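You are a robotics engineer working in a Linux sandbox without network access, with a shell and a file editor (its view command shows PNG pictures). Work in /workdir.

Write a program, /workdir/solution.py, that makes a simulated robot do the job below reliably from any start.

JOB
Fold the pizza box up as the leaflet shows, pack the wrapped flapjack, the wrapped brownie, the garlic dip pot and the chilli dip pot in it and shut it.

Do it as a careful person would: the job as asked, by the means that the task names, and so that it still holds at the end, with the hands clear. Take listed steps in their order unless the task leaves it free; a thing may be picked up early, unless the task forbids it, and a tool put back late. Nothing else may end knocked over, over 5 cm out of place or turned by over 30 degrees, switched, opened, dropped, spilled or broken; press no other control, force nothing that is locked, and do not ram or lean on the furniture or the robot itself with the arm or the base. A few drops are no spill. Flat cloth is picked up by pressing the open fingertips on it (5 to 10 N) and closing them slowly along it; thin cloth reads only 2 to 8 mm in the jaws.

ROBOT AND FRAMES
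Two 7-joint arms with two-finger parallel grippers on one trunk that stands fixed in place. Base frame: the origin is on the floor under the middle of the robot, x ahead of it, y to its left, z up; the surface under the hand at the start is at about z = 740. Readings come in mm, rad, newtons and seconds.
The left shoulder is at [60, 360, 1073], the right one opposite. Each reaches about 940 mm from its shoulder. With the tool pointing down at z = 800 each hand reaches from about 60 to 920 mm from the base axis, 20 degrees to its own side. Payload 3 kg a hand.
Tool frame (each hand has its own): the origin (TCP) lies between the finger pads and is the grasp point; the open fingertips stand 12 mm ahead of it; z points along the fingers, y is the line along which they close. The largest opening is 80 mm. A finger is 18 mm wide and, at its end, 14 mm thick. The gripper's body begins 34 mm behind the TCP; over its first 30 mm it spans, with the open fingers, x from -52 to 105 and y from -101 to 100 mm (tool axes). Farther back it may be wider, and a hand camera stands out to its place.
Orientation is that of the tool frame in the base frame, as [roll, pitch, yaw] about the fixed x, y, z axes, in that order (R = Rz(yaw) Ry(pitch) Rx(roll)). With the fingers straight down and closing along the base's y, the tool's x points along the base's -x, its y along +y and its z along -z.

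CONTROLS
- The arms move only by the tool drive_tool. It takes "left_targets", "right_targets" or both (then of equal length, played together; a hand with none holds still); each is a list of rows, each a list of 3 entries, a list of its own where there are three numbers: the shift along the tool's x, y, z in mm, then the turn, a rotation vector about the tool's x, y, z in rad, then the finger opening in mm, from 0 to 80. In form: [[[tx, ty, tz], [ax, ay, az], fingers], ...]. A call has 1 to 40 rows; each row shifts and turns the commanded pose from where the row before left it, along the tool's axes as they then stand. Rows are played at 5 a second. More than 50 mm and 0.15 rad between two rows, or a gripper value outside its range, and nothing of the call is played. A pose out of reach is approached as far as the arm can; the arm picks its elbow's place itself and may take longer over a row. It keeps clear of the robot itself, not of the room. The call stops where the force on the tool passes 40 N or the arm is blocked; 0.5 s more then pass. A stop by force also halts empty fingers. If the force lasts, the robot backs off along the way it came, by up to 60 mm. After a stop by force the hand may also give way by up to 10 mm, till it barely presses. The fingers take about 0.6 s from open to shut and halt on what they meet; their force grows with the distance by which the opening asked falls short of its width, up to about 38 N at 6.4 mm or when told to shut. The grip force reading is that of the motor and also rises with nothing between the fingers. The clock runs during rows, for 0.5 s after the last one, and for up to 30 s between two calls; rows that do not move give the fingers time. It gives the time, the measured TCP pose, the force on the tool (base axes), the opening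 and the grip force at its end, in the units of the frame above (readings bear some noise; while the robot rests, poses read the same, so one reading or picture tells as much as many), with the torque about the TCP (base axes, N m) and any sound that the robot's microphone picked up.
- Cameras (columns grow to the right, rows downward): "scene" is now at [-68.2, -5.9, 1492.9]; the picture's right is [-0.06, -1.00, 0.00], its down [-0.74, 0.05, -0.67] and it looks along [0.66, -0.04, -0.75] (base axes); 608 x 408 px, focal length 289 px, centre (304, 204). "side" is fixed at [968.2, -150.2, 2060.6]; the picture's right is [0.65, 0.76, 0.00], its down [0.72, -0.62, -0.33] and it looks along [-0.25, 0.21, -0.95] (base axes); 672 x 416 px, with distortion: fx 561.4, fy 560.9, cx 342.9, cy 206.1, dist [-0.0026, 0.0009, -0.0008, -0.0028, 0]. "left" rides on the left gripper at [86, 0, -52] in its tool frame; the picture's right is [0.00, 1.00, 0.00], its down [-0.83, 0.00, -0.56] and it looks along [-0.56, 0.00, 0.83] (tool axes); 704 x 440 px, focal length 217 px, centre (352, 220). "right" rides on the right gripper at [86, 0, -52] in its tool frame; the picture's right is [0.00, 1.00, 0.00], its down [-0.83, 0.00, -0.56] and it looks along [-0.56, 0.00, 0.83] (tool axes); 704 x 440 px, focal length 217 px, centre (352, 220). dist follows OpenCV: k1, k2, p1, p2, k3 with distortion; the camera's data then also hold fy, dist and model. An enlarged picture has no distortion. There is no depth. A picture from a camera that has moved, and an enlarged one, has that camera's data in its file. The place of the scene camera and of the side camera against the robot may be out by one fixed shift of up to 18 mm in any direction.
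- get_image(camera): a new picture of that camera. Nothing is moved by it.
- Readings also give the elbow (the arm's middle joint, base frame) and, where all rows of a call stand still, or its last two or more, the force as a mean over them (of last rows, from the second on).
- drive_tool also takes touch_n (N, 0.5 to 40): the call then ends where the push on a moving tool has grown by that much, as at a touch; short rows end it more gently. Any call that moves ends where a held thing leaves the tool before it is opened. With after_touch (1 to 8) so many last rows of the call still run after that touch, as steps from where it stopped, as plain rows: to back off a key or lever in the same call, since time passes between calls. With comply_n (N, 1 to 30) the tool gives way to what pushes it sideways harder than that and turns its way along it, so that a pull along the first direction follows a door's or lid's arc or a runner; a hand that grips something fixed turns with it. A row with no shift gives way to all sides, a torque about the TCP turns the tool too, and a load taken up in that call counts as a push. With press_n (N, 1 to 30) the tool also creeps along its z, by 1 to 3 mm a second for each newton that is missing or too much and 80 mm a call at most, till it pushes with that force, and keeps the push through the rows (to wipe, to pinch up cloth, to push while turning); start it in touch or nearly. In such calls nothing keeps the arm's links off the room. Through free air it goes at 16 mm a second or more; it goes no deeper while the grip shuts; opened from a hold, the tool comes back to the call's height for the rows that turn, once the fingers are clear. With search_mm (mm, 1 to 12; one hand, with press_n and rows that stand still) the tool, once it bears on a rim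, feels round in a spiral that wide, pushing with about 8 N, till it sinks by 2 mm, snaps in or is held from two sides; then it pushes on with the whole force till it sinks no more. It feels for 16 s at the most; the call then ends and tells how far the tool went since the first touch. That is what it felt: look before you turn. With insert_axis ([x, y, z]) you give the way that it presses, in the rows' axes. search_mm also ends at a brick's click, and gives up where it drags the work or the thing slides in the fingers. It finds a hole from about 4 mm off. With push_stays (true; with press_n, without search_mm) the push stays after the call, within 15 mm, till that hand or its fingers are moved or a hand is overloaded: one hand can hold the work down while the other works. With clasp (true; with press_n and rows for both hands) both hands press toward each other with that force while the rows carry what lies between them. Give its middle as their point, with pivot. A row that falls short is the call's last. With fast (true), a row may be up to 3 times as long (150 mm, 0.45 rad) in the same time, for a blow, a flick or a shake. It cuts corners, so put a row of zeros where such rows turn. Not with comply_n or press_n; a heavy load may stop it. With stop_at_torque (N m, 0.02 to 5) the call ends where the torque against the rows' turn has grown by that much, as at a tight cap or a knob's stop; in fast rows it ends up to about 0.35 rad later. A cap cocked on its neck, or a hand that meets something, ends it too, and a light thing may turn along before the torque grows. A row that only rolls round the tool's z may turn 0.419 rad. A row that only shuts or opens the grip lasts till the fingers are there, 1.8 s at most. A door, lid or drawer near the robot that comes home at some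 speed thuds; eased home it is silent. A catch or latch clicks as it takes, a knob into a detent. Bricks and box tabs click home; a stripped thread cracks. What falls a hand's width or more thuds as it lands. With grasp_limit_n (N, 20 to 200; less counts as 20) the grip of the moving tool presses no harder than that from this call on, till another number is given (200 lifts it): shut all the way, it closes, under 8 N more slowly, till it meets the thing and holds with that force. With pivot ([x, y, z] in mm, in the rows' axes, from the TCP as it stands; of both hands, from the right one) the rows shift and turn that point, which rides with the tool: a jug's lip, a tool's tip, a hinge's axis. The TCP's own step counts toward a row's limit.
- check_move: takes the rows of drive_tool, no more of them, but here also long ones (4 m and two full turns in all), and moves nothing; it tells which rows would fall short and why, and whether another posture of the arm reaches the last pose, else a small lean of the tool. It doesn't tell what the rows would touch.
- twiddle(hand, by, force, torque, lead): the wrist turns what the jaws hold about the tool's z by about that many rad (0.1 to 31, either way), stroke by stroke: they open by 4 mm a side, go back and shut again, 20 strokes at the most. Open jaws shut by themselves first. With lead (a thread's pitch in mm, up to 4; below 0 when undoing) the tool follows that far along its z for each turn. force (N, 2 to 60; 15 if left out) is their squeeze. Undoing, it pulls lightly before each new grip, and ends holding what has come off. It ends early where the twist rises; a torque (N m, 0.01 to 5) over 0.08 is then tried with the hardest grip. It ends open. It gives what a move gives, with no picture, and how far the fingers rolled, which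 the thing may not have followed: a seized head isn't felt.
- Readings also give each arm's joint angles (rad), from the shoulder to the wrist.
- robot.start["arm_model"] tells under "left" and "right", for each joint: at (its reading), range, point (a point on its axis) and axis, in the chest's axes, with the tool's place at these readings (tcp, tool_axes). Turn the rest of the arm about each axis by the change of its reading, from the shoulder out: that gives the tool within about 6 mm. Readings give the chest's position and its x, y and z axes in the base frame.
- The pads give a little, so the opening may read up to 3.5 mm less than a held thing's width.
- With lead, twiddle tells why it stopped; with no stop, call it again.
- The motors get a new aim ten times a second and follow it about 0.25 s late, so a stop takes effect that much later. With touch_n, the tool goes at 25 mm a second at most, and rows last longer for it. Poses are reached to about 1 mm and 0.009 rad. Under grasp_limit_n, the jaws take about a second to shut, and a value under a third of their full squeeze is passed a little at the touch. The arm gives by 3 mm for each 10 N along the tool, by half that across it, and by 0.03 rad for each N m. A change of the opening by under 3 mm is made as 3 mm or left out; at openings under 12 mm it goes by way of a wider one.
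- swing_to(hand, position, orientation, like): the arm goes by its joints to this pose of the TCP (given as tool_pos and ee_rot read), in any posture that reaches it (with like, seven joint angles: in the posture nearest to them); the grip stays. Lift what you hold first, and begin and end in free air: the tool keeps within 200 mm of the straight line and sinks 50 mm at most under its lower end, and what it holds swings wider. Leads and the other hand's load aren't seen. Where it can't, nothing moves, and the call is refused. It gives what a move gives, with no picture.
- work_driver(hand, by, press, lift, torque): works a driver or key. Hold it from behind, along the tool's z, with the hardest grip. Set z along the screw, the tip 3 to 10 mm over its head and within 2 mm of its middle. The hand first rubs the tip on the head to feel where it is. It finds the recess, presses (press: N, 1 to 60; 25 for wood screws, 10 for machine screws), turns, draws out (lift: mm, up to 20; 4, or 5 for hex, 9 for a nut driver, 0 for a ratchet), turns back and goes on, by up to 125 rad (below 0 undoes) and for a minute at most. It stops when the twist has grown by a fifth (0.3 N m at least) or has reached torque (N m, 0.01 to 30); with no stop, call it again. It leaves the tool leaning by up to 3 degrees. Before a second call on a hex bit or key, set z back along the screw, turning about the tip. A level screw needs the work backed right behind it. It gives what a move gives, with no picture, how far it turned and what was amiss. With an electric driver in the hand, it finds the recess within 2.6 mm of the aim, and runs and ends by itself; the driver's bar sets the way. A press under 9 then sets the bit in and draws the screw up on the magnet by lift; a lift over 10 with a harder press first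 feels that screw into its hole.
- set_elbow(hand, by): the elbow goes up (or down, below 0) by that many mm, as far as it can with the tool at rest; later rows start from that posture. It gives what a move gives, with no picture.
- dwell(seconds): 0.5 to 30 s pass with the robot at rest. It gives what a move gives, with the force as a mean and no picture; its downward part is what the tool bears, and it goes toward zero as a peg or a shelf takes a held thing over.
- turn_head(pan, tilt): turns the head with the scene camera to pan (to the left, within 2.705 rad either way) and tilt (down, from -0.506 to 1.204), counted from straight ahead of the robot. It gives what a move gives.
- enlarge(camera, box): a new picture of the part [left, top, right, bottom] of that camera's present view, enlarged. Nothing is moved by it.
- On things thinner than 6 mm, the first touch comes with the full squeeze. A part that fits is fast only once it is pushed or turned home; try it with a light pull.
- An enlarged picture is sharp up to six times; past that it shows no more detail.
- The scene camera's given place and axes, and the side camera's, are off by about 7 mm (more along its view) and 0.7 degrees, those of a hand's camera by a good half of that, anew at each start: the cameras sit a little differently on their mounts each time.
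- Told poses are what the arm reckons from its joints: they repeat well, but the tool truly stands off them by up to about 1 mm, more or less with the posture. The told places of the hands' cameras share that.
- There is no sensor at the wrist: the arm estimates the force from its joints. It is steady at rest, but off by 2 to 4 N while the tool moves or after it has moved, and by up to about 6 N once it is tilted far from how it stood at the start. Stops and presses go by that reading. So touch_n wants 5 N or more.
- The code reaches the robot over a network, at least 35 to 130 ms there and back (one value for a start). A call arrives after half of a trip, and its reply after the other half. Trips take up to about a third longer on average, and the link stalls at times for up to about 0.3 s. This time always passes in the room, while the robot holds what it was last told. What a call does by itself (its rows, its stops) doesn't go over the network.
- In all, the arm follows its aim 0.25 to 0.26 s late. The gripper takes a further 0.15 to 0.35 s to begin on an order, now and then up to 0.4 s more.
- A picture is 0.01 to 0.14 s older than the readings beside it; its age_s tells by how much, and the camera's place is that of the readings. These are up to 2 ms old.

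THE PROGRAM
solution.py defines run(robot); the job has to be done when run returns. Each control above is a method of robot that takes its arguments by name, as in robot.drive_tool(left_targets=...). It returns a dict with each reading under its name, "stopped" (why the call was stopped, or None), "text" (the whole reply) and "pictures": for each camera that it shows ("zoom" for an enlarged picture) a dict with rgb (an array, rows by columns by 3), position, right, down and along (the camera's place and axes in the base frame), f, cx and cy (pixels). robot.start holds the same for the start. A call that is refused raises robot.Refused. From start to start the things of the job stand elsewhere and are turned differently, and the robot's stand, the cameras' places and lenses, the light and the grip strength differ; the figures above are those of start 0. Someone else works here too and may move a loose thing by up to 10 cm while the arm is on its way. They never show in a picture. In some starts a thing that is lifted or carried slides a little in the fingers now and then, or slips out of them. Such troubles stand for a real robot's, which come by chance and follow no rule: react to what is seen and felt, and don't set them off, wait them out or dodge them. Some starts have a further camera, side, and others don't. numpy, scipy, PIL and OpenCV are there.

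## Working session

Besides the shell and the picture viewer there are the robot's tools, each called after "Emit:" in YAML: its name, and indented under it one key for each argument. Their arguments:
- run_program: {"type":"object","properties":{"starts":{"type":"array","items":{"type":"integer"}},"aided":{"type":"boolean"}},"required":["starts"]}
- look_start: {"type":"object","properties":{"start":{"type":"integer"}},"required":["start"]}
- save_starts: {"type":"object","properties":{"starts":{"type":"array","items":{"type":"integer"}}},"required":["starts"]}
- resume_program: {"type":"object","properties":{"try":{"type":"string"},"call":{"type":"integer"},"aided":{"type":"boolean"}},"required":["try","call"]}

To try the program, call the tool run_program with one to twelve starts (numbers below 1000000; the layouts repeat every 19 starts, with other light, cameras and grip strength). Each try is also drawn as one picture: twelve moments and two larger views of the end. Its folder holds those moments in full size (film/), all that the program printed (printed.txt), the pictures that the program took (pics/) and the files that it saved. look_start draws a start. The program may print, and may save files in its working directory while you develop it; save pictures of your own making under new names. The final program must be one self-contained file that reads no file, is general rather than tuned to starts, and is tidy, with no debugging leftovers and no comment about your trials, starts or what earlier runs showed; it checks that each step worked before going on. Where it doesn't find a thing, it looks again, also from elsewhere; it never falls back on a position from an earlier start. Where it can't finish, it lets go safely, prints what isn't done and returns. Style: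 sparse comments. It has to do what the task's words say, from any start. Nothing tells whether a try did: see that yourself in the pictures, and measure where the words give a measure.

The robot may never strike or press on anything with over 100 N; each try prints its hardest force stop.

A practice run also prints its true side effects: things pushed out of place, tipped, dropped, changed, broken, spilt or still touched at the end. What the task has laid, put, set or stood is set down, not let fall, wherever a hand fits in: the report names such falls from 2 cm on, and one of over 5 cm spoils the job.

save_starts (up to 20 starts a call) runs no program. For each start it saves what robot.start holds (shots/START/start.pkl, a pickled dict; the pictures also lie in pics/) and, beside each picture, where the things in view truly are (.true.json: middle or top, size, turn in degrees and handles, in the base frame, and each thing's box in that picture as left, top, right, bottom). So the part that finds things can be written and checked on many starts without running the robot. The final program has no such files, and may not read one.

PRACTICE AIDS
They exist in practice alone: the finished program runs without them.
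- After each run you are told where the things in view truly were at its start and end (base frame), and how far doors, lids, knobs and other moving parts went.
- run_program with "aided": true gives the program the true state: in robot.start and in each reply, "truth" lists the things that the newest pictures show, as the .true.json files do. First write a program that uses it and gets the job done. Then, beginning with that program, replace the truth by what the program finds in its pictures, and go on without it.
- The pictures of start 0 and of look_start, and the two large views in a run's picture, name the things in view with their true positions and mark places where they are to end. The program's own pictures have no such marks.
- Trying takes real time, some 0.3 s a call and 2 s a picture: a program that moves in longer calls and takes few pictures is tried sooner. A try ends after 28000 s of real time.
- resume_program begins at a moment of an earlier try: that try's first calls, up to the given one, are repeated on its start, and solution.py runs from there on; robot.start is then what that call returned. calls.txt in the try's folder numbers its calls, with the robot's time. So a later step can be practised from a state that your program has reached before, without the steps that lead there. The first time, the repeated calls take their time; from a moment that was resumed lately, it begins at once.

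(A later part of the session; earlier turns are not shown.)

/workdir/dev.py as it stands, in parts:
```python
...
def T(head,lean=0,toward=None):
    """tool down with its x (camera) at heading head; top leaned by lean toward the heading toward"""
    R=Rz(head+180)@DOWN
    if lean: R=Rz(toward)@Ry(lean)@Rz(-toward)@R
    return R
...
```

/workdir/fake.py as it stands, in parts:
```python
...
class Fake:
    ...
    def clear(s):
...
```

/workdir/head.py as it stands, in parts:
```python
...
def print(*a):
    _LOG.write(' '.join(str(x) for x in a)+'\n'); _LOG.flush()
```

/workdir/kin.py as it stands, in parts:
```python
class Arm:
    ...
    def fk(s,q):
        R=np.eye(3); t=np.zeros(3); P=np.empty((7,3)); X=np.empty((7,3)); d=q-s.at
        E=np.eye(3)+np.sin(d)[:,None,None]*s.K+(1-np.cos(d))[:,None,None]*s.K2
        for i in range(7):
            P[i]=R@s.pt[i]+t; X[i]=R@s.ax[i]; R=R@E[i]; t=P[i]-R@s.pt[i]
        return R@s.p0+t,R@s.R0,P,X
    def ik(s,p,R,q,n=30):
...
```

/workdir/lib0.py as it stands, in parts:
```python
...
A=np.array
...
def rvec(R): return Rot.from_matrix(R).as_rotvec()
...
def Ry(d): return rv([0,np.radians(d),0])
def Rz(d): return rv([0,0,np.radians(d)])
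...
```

```bash
cd /workdir
cat topmap.py; cat summ.py; python3 summ.py | cut -c1-220
```

```text
import pickle,numpy as np,cv2
from PIL import Image
outs=[]
for s in range(19):
    st=pickle.load(open(f'shots/{s}/start.pkl','rb')); c=st['pictures']['scene']
    ys,xs=np.meshgrid(np.arange(900,-500,-3.5),np.arange(1100,100,-3.5))
    P=np.stack([xs,ys,740+0*xs],-1)-c['position']
    z=P@c['along'];u=c['cx']+c['f']*(P@c['right'])/z;v=c['cy']+c['f']*(P@c['down'])/z
    o=cv2.remap(c['rgb'],u.astype('f4'),v.astype('f4'),cv2.INTER_CUBIC)
    for x in range(200,1100,100):
        for y in range(-400,900,100): cv2.circle(o,(int((900-y)/3.5),int((1100-x)/3.5)),2 if (y==0 or x==500) else 1,(0,0,255),-1)
    cv2.putText(o,str(s),(5,20),0,.7,(255,255,0),2)
    outs.append(o)
outs.append(outs[0]*0)
Image.fromarray(np.vstack([np.hstack(outs[i:i+5]) for i in range(0,20,5)])).save('v/a.png')
import json,glob,pickle,os,sys
for s in sorted(int(x) for x in os.listdir('shots')):
    T={}
    for f in glob.glob(f'shots/{s}/pics/*.true.json'):
        for t in json.load(open(f))['things']: T[t['name']]=t
    st=pickle.load(open(f'shots/{s}/start.pkl','rb'))
    print('==',s,list(st['pictures']),st['left_tool_pos'],st['right_tool_pos'],st['chest position'])
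    for n in ['pizza box','green board','wrapped flapjack','wrapped brownie','garlic dip pot','chilli dip pot']:
        if n in T: print('  ',n,T[n]['centre'],T[n]['size'],T[n]['yaw'])
    print('   ',[n.replace('pizza box ','') for n in T if n.startswith('pizza box ')], [n for n in T if not n.startswith('pizza box')][5:])
== 0 ['scene', 'right', 'left', 'side'] [573.1, 223.5, 1042.4] [536.6, -164.9, 977.4] [0.1, 0.0, 1073.1]
   pizza box [676.0, 190.0, 741.0] [183.0, 193.0, 3.0] -6.0
   green board [616.0, -158.0, 745.0] [160.0, 225.0, 10.0] -167.0
   wrapped flapjack [617.0, -159.0, 761.0] [100.0, 42.0, 22.0] -167.0
   wrapped brownie [634.0, -234.0, 763.0] [75.0, 46.0, 26.0] -167.0
   garlic dip pot [640.0, -71.0, 765.0] [53.0, 53.0, 30.0] -167.0
   chilli dip pot [558.0, -89.0, 765.0] [53.0, 53.0, 30.0] -167.0
    ['inside', 'left side', 'left back ear', 'inner wall', 'left front ear', 'back wall', 'wall top', 'front wall', 'left lid wing', 'right side'] []
== 1 ['scene', 'right', 'left', 'side'] [612.5, 241.5, 998.7] [626.4, -287.7, 1082.2] [-0.1, 0.2, 1073.1]
   pizza box [602.0, 187.0, 741.0] [183.0, 193.0, 3.0] 29.0
   wrapped flapjack [574.0, -168.0, 761.0] [100.0, 42.0, 22.0] 142.0
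   wrapped brownie [526.0, -228.0, 763.0] [75.0, 46.0, 26.0] 142.0
   garlic dip pot [657.0, -131.0, 765.0] [53.0, 53.0, 30.0] 142.0
   chilli dip pot [591.0, -79.0, 765.0] [53.0, 53.0, 30.0] 142.0
    ['inside', 'back wall', 'right side', 'right back ear', 'left side', 'front wall', 'left back ear', 'right front ear', 'wall top', 'lid', 'right lid wing'] []
== 2 ['scene', 'right', 'left', 'side'] [406.6, 57.6, 1065.6] [526.9, -293.2, 1070.9] [-0.0, -0.0, 1072.8]
   pizza box [675.0, 82.0, 741.0] [183.0, 193.0, 3.0] 3.0
   green board [595.0, -236.0, 745.0] [160.0, 225.0, 10.0] 65.0
   wrapped flapjack [594.0, -236.0, 761.0] [100.0, 42.0, 22.0] 65.0
   wrapped brownie [524.0, -204.0, 763.0] [75.0, 46.0, 26.0] 65.0
   garlic dip pot [650.0, -308.0, 765.0] [53.0, 53.0, 30.0] 65.0
   chilli dip pot [685.0, -232.0, 765.0] [53.0, 53.0, 30.0] 65.0
    ['inside', 'left side', 'left front ear', 'left back ear', 'inner wall', 'wall top'] ['small flame crown', 'burner cap', 'drip dish', 'burner head']
== 3 ['scene', 'right', 'left', 'side'] [509.8, 143.2, 1072.2] [522.0, -268.4, 1020.4] [0.1, 0.2, 1073.1]
   pizza box [633.0, 116.0, 741.0] [183.0, 193.0, 3.0] 46.0
   green board [555.0, -257.0, 745.0] [160.0, 225.0, 10.0] -150.0
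   wrapped flapjack [555.0, -258.0, 761.0] [100.0, 42.0, 22.0] -150.0
   wrapped brownie [594.0, -325.0, 763.0] [75.0, 46.0, 26.0] -150.0
   garlic dip pot [551.0, -167.0, 765.0] [53.0, 53.0, 30.0] -150.0
   chilli dip pot [478.0, -209.0, 765.0] [53.0, 53.0, 30.0] -150.0
    ['inside', 'left back ear', 'back wall', 'left side', 'left lid wing', 'lid', 'right back ear', 'left front ear'] ['small flame crown', 'burner cap']
== 4 ['scene', 'right', 'left', 'side'] [542.5, 240.6, 1071.2] [581.1, -329.7, 979.7] [-0.1, 0.1, 1073.2]
   pizza box [596.0, 150.0, 741.0] [183.0, 193.0, 3.0] -9.0
   green board [497.0, -172.0, 745.0] [160.0, 225.0, 10.0] -126.0
   wrapped flapjack [497.0, -172.0, 761.0] [100.0, 42.0, 22.0] -126.0
   wrapped brownie [560.0, -217.0, 763.0] [75.0, 46.0, 26.0] -126.0
   garlic dip pot [456.0, -91.0, 765.0] [53.0, 53.0, 30.0] -126.0
   chilli dip pot [407.0, -159.0, 765.0] [53.0, 53.0, 30.0] -126.0
    ['inside', 'left back ear', 'back wall', 'left side', 'left lid wing', 'lid'] ['small flame crown', 'burner head', 'green board', 'drip dish']
== 5 ['scene', 'right', 'left', 'side'] [644.5, 268.7, 1015.7] [626.7, -273.6, 1041.1] [0.1, 0.1, 1073.1]
   pizza box [626.0, 213.0, 741.0] [183.0, 193.0, 3.0] 34.0
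   wrapped flapjack [630.0, -80.0, 761.0] [100.0, 42.0, 22.0] -95.0
   wrapped brownie [706.0, -86.0, 763.0] [75.0, 46.0, 26.0] -95.0
   garlic dip pot [552.0, -31.0, 765.0] [53.0, 53.0, 30.0] -95.0
   chilli dip pot [546.0, -115.0, 765.0] [53.0, 53.0, 30.0] -95.0
    ['inside', 'right side', 'back wall', 'right back ear', 'front wall', 'left side', 'right front ear', 'left back ear', 'wall top'] ['burner cap']
== 6 ['scene', 'right', 'left', 'side'] [492.7, 232.0, 1051.9] [573.0, -238.2, 1073.5] [-0.1, -0.1, 1073.0]
   pizza box [646.0, 158.0, 741.0] [183.0, 193.0, 3.0] 83.0
   green board [653.0, -120.0, 745.0] [160.0, 225.0, 10.0] 83.0
   wrapped flapjack [652.0, -120.0, 761.0] [100.0, 42.0, 22.0] 83.0
   wrapped brownie [576.0, -110.0, 763.0] [75.0, 46.0, 26.0] 83.0
   garlic dip pot [727.0, -172.0, 765.0] [53.0, 53.0, 30.0] 83.0
   chilli dip pot [738.0, -89.0, 765.0] [53.0, 53.0, 30.0] 83.0
    ['inside', 'back wall', 'right back ear', 'right lid wing', 'lid', 'right side', 'left lid wing', 'left back ear', 'lid flap'] ['small flame crown']
== 7 ['scene', 'right', 'left', 'side'] [531.4, 183.5, 1020.2] [493.7, -251.4, 1081.9] [-0.3, 0.2, 1073.1]
   pizza box [605.0, 203.0, 741.0] [183.0, 193.0, 3.0] 90.0
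   wrapped flapjack [553.0, -177.0, 761.0] [100.0, 42.0, 22.0] -30.0
   wrapped brownie [591.0, -110.0, 763.0] [75.0, 46.0, 26.0] -30.0
   garlic dip pot [476.0, -226.0, 765.0] [53.0, 53.0, 30.0] -30.0
   chilli dip pot [549.0, -268.0, 765.0] [53.0, 53.0, 30.0] -30.0
    ['inside', 'back wall', 'left back ear', 'left side', 'right back ear', 'right side', 'lid', 'left lid wing', 'front wall', 'right lid wing', 'left front ear'] []
== 8 ['scene', 'right', 'left', 'side'] [500.7, 195.8, 1060.6] [482.8, -207.9, 1069.0] [-0.2, -0.1, 1073.1]
   pizza box [590.0, 200.0, 741.0] [183.0, 193.0, 3.0] 71.0
   green board [527.0, -119.0, 745.0] [160.0, 225.0, 10.0] 99.0
   wrapped flapjack [526.0, -119.0, 761.0] [100.0, 42.0, 22.0] 99.0
   wrapped brownie [450.0, -131.0, 763.0] [75.0, 46.0, 26.0] 99.0
   garlic dip pot [613.0, -147.0, 765.0] [53.0, 53.0, 30.0] 99.0
   chilli dip pot [599.0, -64.0, 765.0] [53.0, 53.0, 30.0] 99.0
    ['inside', 'back wall', 'left back ear', 'left side', 'right back ear', 'lid', 'left lid wing', 'right side'] ['small flame crown', 'burner cap']
== 9 ['scene', 'right', 'left', 'side'] [569.9, 349.4, 1080.7] [621.0, -185.4, 1003.3] [0.0, -0.0, 1073.2]
   pizza box [658.0, 279.0, 741.0] [183.0, 193.0, 3.0] 1.0
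   green board [503.0, -4.0, 745.0] [160.0, 225.0, 10.0] -86.0
   wrapped flapjack [504.0, -4.0, 761.0] [100.0, 42.0, 22.0] -86.0
   wrapped brownie [581.0, 1.0, 763.0] [75.0, 46.0, 26.0] -86.0
   garlic dip pot [421.0, 33.0, 765.0] [53.0, 53.0, 30.0] -86.0
   chilli dip pot [426.0, -51.0, 765.0] [53.0, 53.0, 30.0] -86.0
    ['inside', 'left back ear', 'left side', 'back wall', 'left lid wing', 'lid'] ['small flame crown', 'burner head', 'green board', 'red tea towel']
== 10 ['scene', 'right', 'left', 'side'] [487.7, 203.2, 997.3] [601.2, -218.1, 997.2] [0.2, 0.1, 1073.0]
   pizza box [668.0, 189.0, 741.0] [183.0, 193.0, 3.0] -5.0
   green board [630.0, -196.0, 745.0] [160.0, 225.0, 10.0] 132.0
   wrapped flapjack [629.0, -197.0, 761.0] [100.0, 42.0, 22.0] 132.0
   wrapped brownie [572.0, -248.0, 763.0] [75.0, 46.0, 26.0] 132.0
   garlic dip pot [717.0, -174.0, 765.0] [53.0, 53.0, 30.0] 132.0
   chilli dip pot [661.0, -111.0, 765.0] [53.0, 53.0, 30.0] 132.0
    ['inside', 'left side', 'left front ear', 'left back ear', 'front wall', 'back wall', 'wall top', 'inner wall'] ['small flame crown', 'burner cap']
== 11 ['scene', 'right', 'left', 'side'] [545.3, 140.0, 992.7] [518.1, -211.5, 997.6] [0.0, 0.0, 1073.1]
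   pizza box [623.0, 152.0, 741.0] [183.0, 193.0, 3.0] -11.0
   green board [495.0, -184.0, 745.0] [160.0, 225.0, 10.0] -83.0
   wrapped flapjack [496.0, -184.0, 761.0] [100.0, 42.0, 22.0] -83.0
   wrapped brownie [572.0, -175.0, 763.0] [75.0, 46.0, 26.0] -83.0
   garlic dip pot [410.0, -152.0, 765.0] [53.0, 53.0, 30.0] -83.0
   chilli dip pot [420.0, -235.0, 765.0] [53.0, 53.0, 30.0] -83.0
    ['inside', 'left side', 'left front ear', 'front wall', 'wall top', 'left back ear', 'inner wall', 'back wall', 'right side', 'right front ear'] []
== 12 ['scene', 'right', 'left', 'side'] [585.1, 287.9, 1062.5] [592.4, -182.4, 997.2] [0.1, 0.2, 1073.0]
   pizza box [573.0, 243.0, 741.0] [183.0, 193.0, 3.0] 15.0
   green board [529.0, -156.0, 745.0] [160.0, 225.0, 10.0] 125.0
   wrapped flapjack [528.0, -157.0, 761.0] [100.0, 42.0, 22.0] 125.0
   wrapped brownie [464.0, -200.0, 763.0] [75.0, 46.0, 26.0] 125.0
   garlic dip pot [618.0, -145.0, 765.0] [53.0, 53.0, 30.0] 125.0
   chilli dip pot [570.0, -76.0, 765.0] [53.0, 53.0, 30.0] 125.0
    ['inside', 'back wall', 'right side', 'right back ear', 'left side', 'left back ear', 'front wall', 'right front ear'] ['burner cap', 'small flame crown']
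== 13 ['scene', 'right', 'left', 'side'] [529.6, 201.3, 1025.7] [557.0, -267.3, 1003.6] [-0.0, 0.1, 1072.9]
   pizza box [570.0, 191.0, 741.0] [183.0, 193.0, 3.0] 60.0
   green board [516.0, -102.0, 745.0] [160.0, 225.0, 10.0] -93.0
   wrapped flapjack [517.0, -102.0, 761.0] [100.0, 42.0, 22.0] -93.0
   wrapped brownie [594.0, -107.0, 763.0] [75.0, 46.0, 26.0] -93.0
   garlic dip pot [439.0, -56.0, 765.0] [53.0, 53.0, 30.0] -93.0
   chilli dip pot [434.0, -140.0, 765.0] [53.0, 53.0, 30.0] -93.0
    ['inside', 'back wall', 'left side', 'left back ear', 'right side', 'right back ear', 'front wall'] ['burner cap', 'green board', 'burner head']
== 14 ['scene', 'right', 'left', 'side'] [556.5, 194.3, 1063.3] [532.3, -251.2, 1072.8] [-0.1, -0.2, 1073.1]
   pizza box [621.0, 213.0, 741.0] [183.0, 193.0, 3.0] 128.0
   green board [616.0, -193.0, 745.0] [160.0, 225.0, 10.0] 4.0
   wrapped flapjack [616.0, -192.0, 761.0] [100.0, 42.0, 22.0] 4.0
   wrapped brownie [611.0, -116.0, 763.0] [75.0, 46.0, 26.0] 4.0
   garlic dip pot [580.0, -276.0, 765.0] [53.0, 53.0, 30.0] 4.0
   chilli dip pot [664.0, -270.0, 765.0] [53.0, 53.0, 30.0] 4.0
    ['inside', 'back wall', 'right back ear', 'right side', 'left back ear', 'left side', 'lid', 'front wall', 'right lid wing'] ['small flame crown']
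== 15 ['scene', 'right', 'left', 'side'] [407.7, 47.9, 1068.5] [505.4, -335.1, 983.8] [-0.2, 0.0, 1073.1]
   pizza box [622.0, 104.0, 741.0] [183.0, 193.0, 3.0] 6.0
   green board [500.0, -249.0, 745.0] [160.0, 225.0, 10.0] 132.0
   wrapped flapjack [499.0, -250.0, 761.0] [100.0, 42.0, 22.0] 132.0
   wrapped brownie [442.0, -302.0, 763.0] [75.0, 46.0, 26.0] 132.0
   garlic dip pot [587.0, -227.0, 765.0] [53.0, 53.0, 30.0] 132.0
   chilli dip pot [531.0, -164.0, 765.0] [53.0, 53.0, 30.0] 132.0
    ['inside', 'left side', 'left front ear', 'left back ear', 'inner wall', 'front wall'] ['small flame crown', 'burner cap', 'burner head', 'drip dish']
== 16 ['scene', 'right', 'left', 'side'] [505.0, 126.9, 1065.7] [468.8, -355.3, 1018.2] [-0.0, -0.0, 1073.1]
   pizza box [574.0, 161.0, 741.0] [183.0, 193.0, 3.0] 8.0
   green board [535.0, -188.0, 745.0] [160.0, 225.0, 10.0] -5.0
   wrapped flapjack [536.0, -187.0, 761.0] [100.0, 42.0, 22.0] -5.0
   wrapped brownie [543.0, -110.0, 763.0] [75.0, 46.0, 26.0] -5.0
   garlic dip pot [486.0, -263.0, 765.0] [53.0, 53.0, 30.0] -5.0
   chilli dip pot [570.0, -271.0, 765.0] [53.0, 53.0, 30.0] -5.0
    ['inside', 'left side', 'left front ear', 'front wall', 'wall top', 'left back ear'] ['burner cap', 'burner head', 'drip dish', 'green board']
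== 17 ['scene', 'right', 'left', 'side'] [489.7, 224.0, 990.8] [559.7, -210.9, 1067.6] [-0.0, -0.0, 1072.9]
   pizza box [631.0, 217.0, 741.0] [183.0, 193.0, 3.0] 125.0
   green board [606.0, -170.0, 745.0] [160.0, 225.0, 10.0] -108.0
   wrapped flapjack [607.0, -171.0, 761.0] [100.0, 42.0, 22.0] -108.0
   wrapped brownie [680.0, -195.0, 763.0] [75.0, 46.0, 26.0] -108.0
   garlic dip pot [544.0, -105.0, 765.0] [53.0, 53.0, 30.0] -108.0
   chilli dip pot [517.0, -185.0, 765.0] [53.0, 53.0, 30.0] -108.0
    ['inside', 'right back ear', 'back wall', 'right side', 'right lid wing', 'lid', 'left back ear', 'left lid wing', 'left side', 'right front ear'] []
== 18 ['scene', 'right', 'left', 'side'] [517.7, 137.3, 996.9] [573.7, -327.2, 1035.5] [-0.1, -0.1, 1073.1]
   pizza box [593.0, 166.0, 741.0] [183.0, 193.0, 3.0] 28.0
   green board [594.0, -229.0, 745.0] [160.0, 225.0, 10.0] -44.0
   wrapped flapjack [594.0, -229.0, 761.0] [100.0, 42.0, 22.0] -44.0
   wrapped brownie [647.0, -173.0, 763.0] [75.0, 46.0, 26.0] -44.0
   garlic dip pot [508.0, -259.0, 765.0] [53.0, 53.0, 30.0] -44.0
   chilli dip pot [569.0, -316.0, 765.0] [53.0, 53.0, 30.0] -44.0
    ['inside', 'left side', 'left back ear', 'back wall', 'left front ear', 'front wall', 'wall top', 'inner wall'] ['burner cap', 'green board']
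```

View /workdir/v/leaf.png

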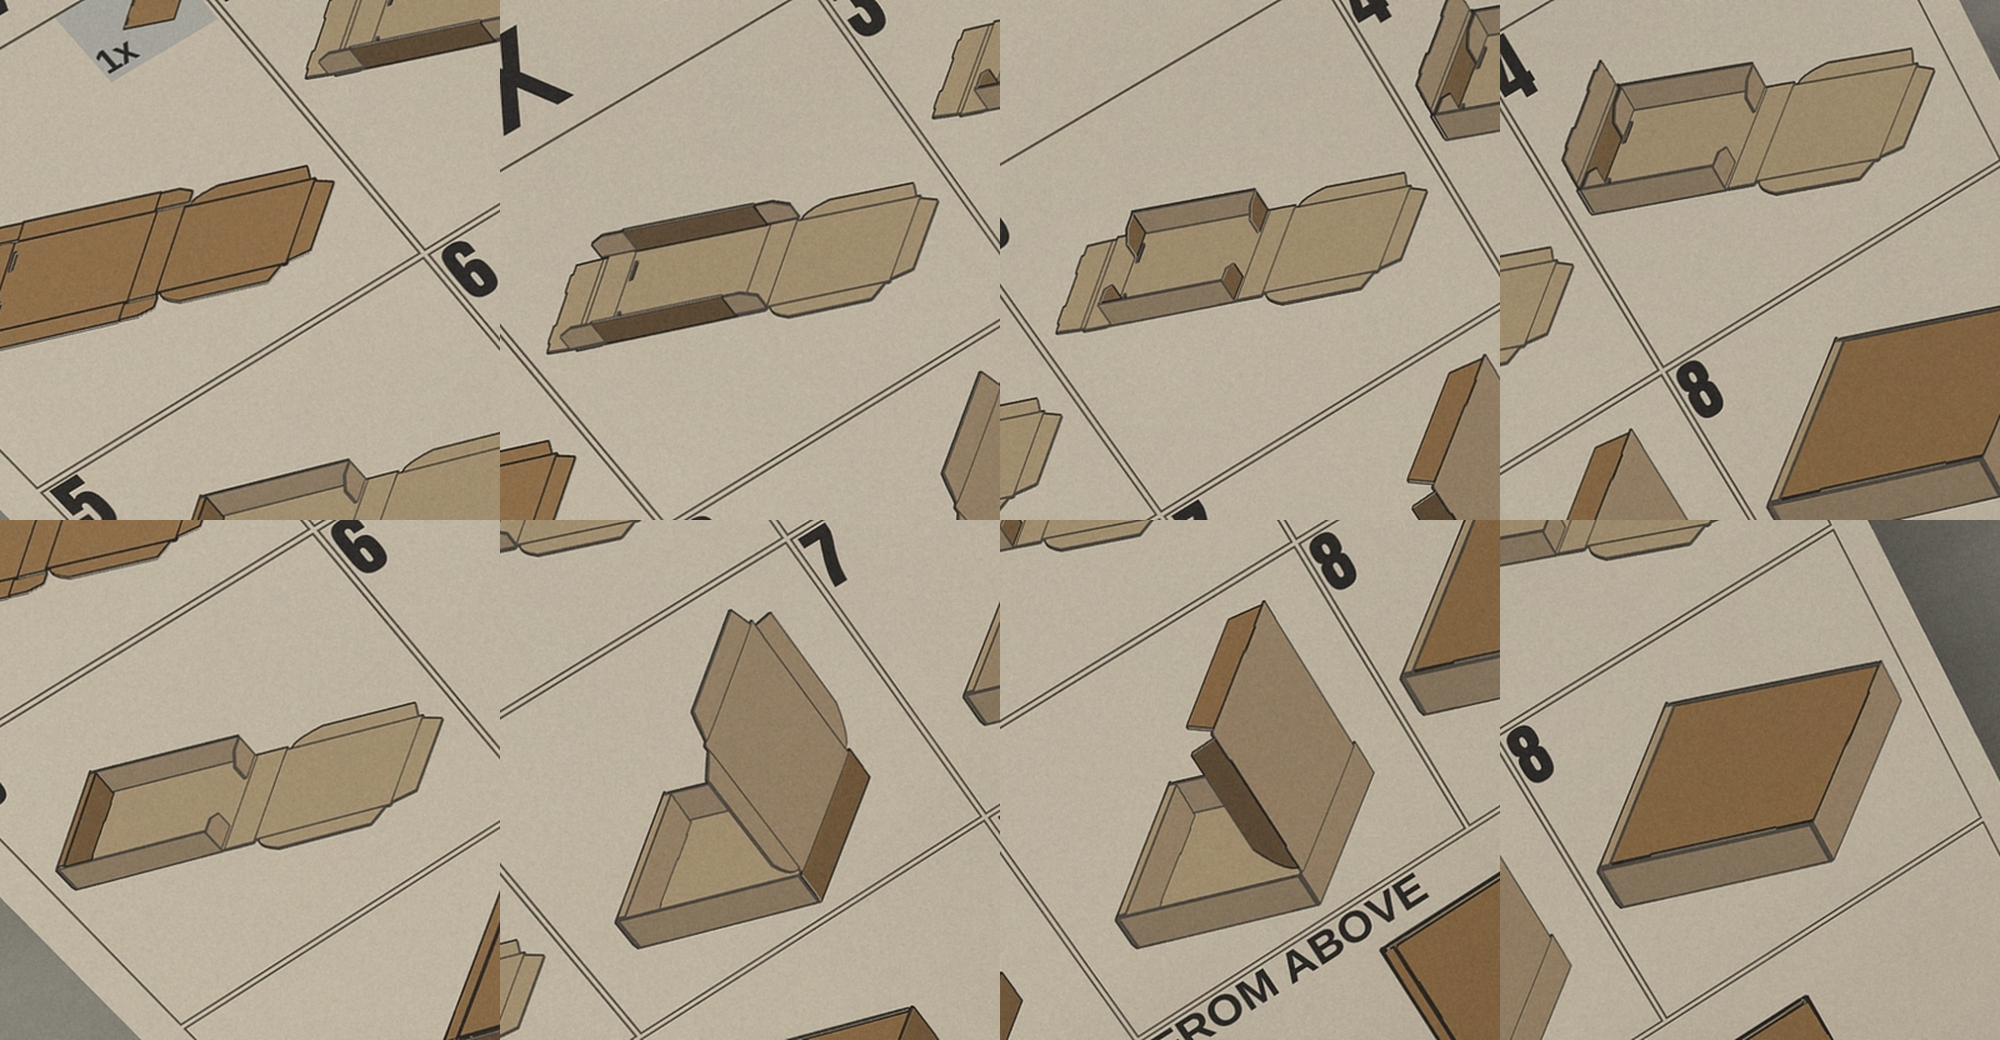

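```bash
cd /workdir && python3 topmap.py
```

```text
(no output)
```

View /workdir/v/a.png

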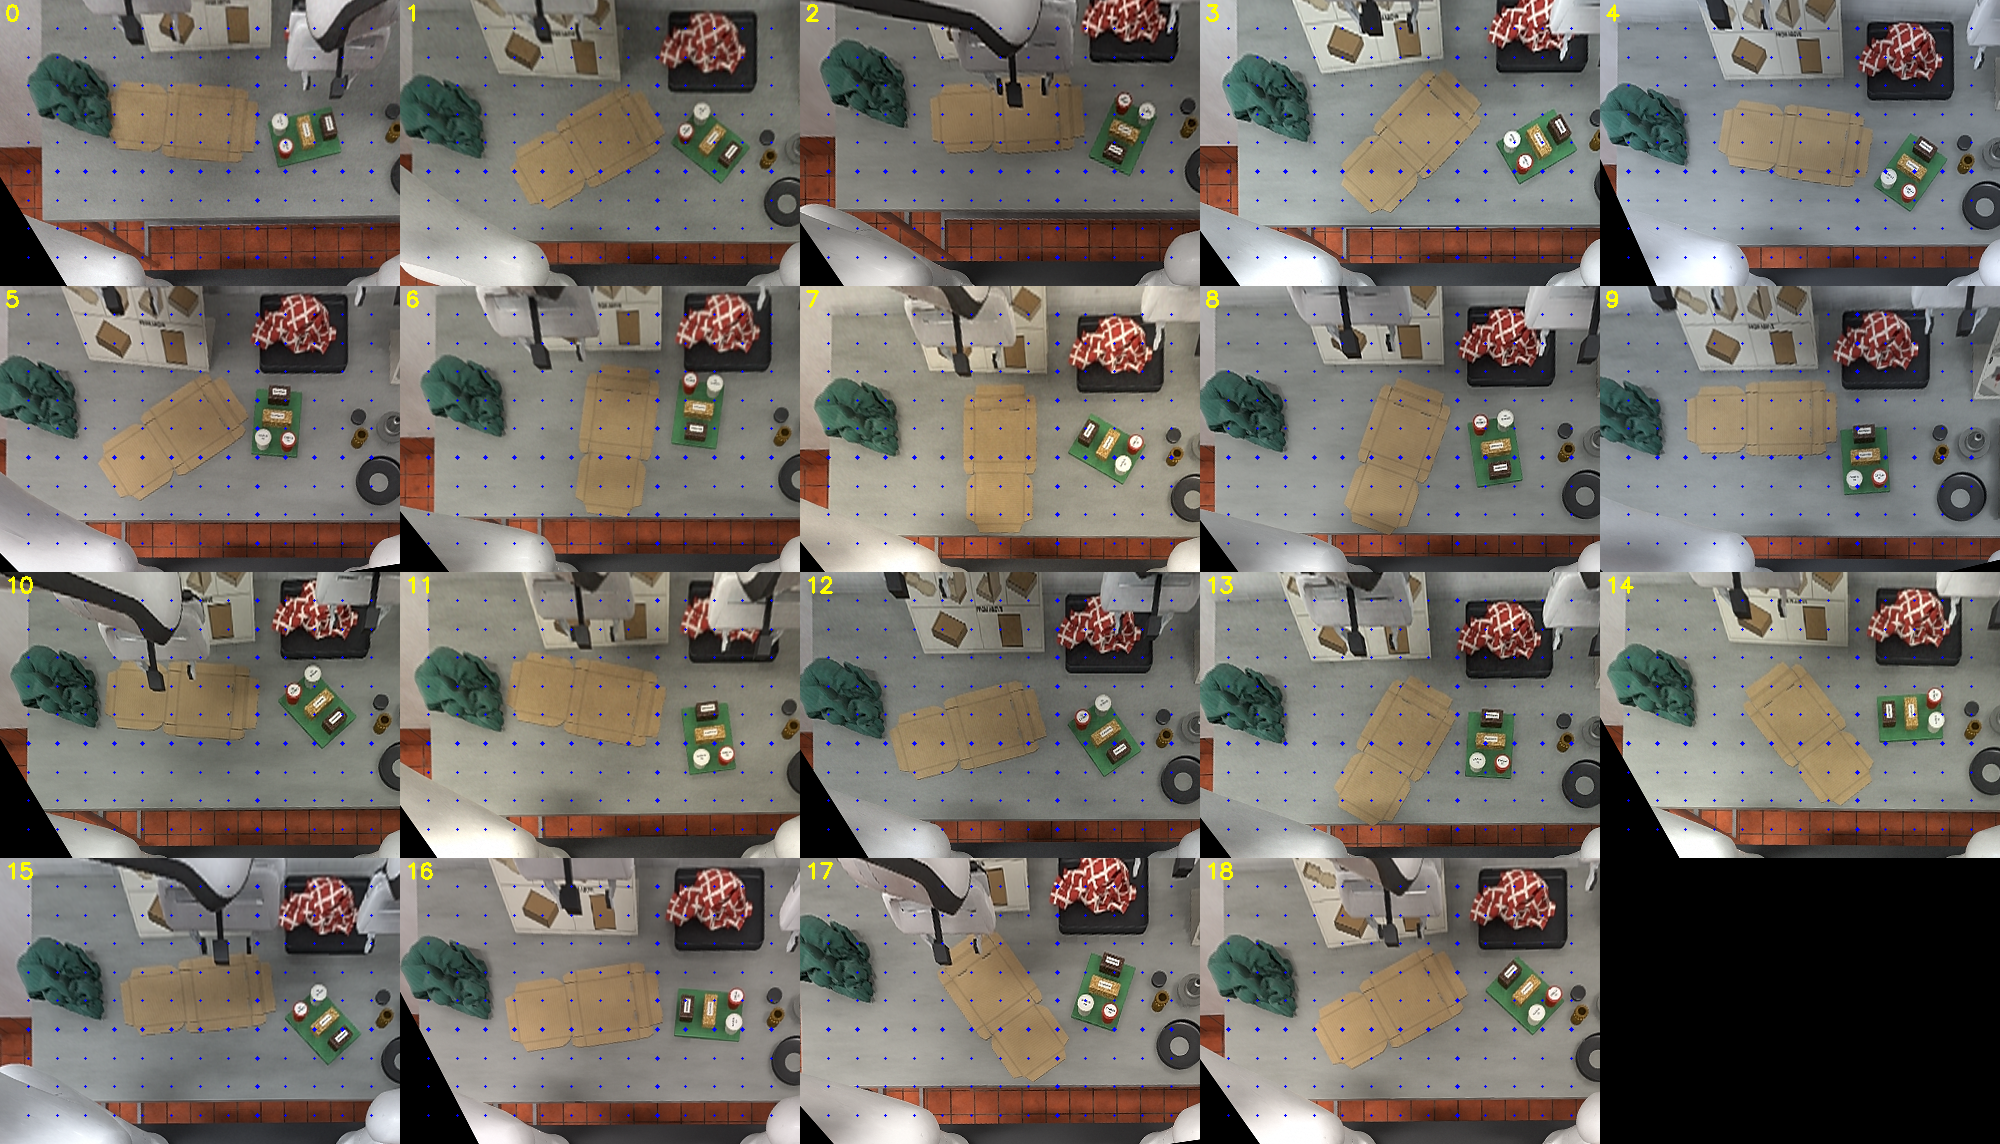

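```bash
cd /workdir && cat > feas.py <<'EOF'
import sys; sys.argv=['x']; __name__='x'
exec(open('fake.py').read()); exec(open('dev.py').read())
f=Fake(7); q0={h:f.q[h].copy() for h in f.q}
def ok(poses):
    f.q={h:q0[h].copy() for h in q0}; worst=999; why=''
    for P in poses:
        for h,(p,R,g) in P.items():
            a=f.arm[h]; p0,R0=a.fk(f.q[h])[:2]; v=rvec(R0.T@R)
            if P is poses[0]:
                best=None
                for d7 in (-2,0,2):
                    q=q0[h].copy(); q[6]=d7; r=a.ik(p,R,q,40)
                    if best is None or (r[1]>2,-r[2])<(best[1]>2,-best[2]): best=r
                q,e,m=best
            else: q,e,m=a.ik(p,R,f.q[h],20)
            f.q[h]=q; f.cmd[h]=(p,R); f.g[h]=g
            if e>2: return h[0].upper()
            if m<.08: return 'j'
        c=f.clear(); worst=min(worst,c[1],c[2]+5)
    return '#' if worst>30 else '+' if worst>12 else '.'
def flap(o,s,worker):
    B=Rz(s if worker=='left' else s+180); o=A([*o,740.]); holder='right' if worker=='left' else 'left'
    def W(p,R,g,at): R=B@R; return (o+B@A(p,float)-R@A(at,float),R,g)
    out=[]
    for m in (1,-1):
        H=W((0,0,3),T(180,8,180),0,(0,0,12)); at=(-8.5,-40*m,12); R0=T(-10*m)
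        out.append(ok([{holder:H,worker:W((150,0,0),R0,80,at)},{holder:H,worker:W((125,0,28),R0,80,at)},{holder:H,worker:W((85,0,22),Ry(20)@R0,80,at)}]))
    return min(out,key=lambda c:'#+.'.find(c)%9)
for worker in('left','right'):
    print(worker,' rows x=700..350, cols y=400..0 (holder position)')
    S=(20,35,50,65,90,120,135,150,165,180)
    print(' '.join(f'{s:<9}' for s in S))
    for x in range(700,300,-50):
        print(' '.join(''.join(flap((x,y),s,worker) for y in range(400,-1,-50)) for s in S),x,flush=True)
EOF
time timeout 570 python3 feas.py
```

```text
left  rows x=700..350, cols y=400..0 (holder position)
20        35        50        65        90        120       135       150       165       180      
RRRRR..LL RRRRR.+++ RRRRR+### RRRRR#### RRRRRR### RRRRRR### RRRRRR### RRRRRRR#+ RRRRRRR.. RRRRRRR.. 700
RRRR..... RRRR..+++ RRRR++### RRRR##### RRRR##### RRRRR#### RRRRR#### RRRRR#### RRRRR+++. RRRRRR... 650
RRR...... RRR...++# RRR.++### RRR###### RRR###### RRRR##### RRRR##### RRRR##### RRRR#++++ RRRR..... 600
RR......+ RR....++# RR.++#### RR+###### RR####### RRR###### RRR###### RRR###### RRR####++ RRRR++... 550
RR....+.+ RR...+### RR.++#### RR+###### RR####### RR####### RR####### RR####### RRRj.##++ RRR.+++.. 500
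R.....++# R....+### R...+#### R.+###### R+####### R++###### RR####### RRjjjj+## RRLLj.##+ RRLL..++. 450
R.....++# R....+### R...+#### R..+##### R+.++#### R++###### RjjLLjjj# RLLLLLj+# RLLLLL.## RRLLL..+. 400
......+## .....+### ....+#### .....#### ...+##### .jjLLLjj# RLLLLLLjj RLLLLLL+. RLLLLLL.# RLLLLL.++ 350
right  rows x=700..350, cols y=400..0 (holder position)
20        35        50        65        90        120       135       150       165       180      
RR....... RR...+++# RR.++#### RR.###### RR++##### RRRR##### RRRRRR### RRRRRRRR+ RRRRRRRRR RRRRRRRRR 700
R.......+ R....+++# R..++#### R.+###### R.+###### RRR###### RRRR##### RRRRRR##+ RRRRRRRR. RRRRRRRRR 650
R.......+ .....++## R..++#### .++###### R.####### RR####### RRR###### RRRR####+ RRRRRR++. RRRRRRR.. 600
......+++ .....++## ...++#### ..+###### .######## R######## RR####### RRR###### RRRR#+++. RRRRRR... 550
......++# .....++## ....+#### ..+###### +######## +######## R+####### RR####### RRR###+++ RRRR+.... 500
.......+# .....++## ....+#### ...+##### ++####### .+####### .+####### R######## RR#####++ RRR++++.. 450
.......+# .....++## ....+#### ....##### ..+###### ..+###### .######## ######### R#######+ RR##++++. 400
.......+# ......+#. .....+##j .....#### ....##### ...###### .jjj##### j.#j##### jjjj##### jjj###+++ 350
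real	1m13.737s
user	1m13.773s
sys	0m0.072s
```

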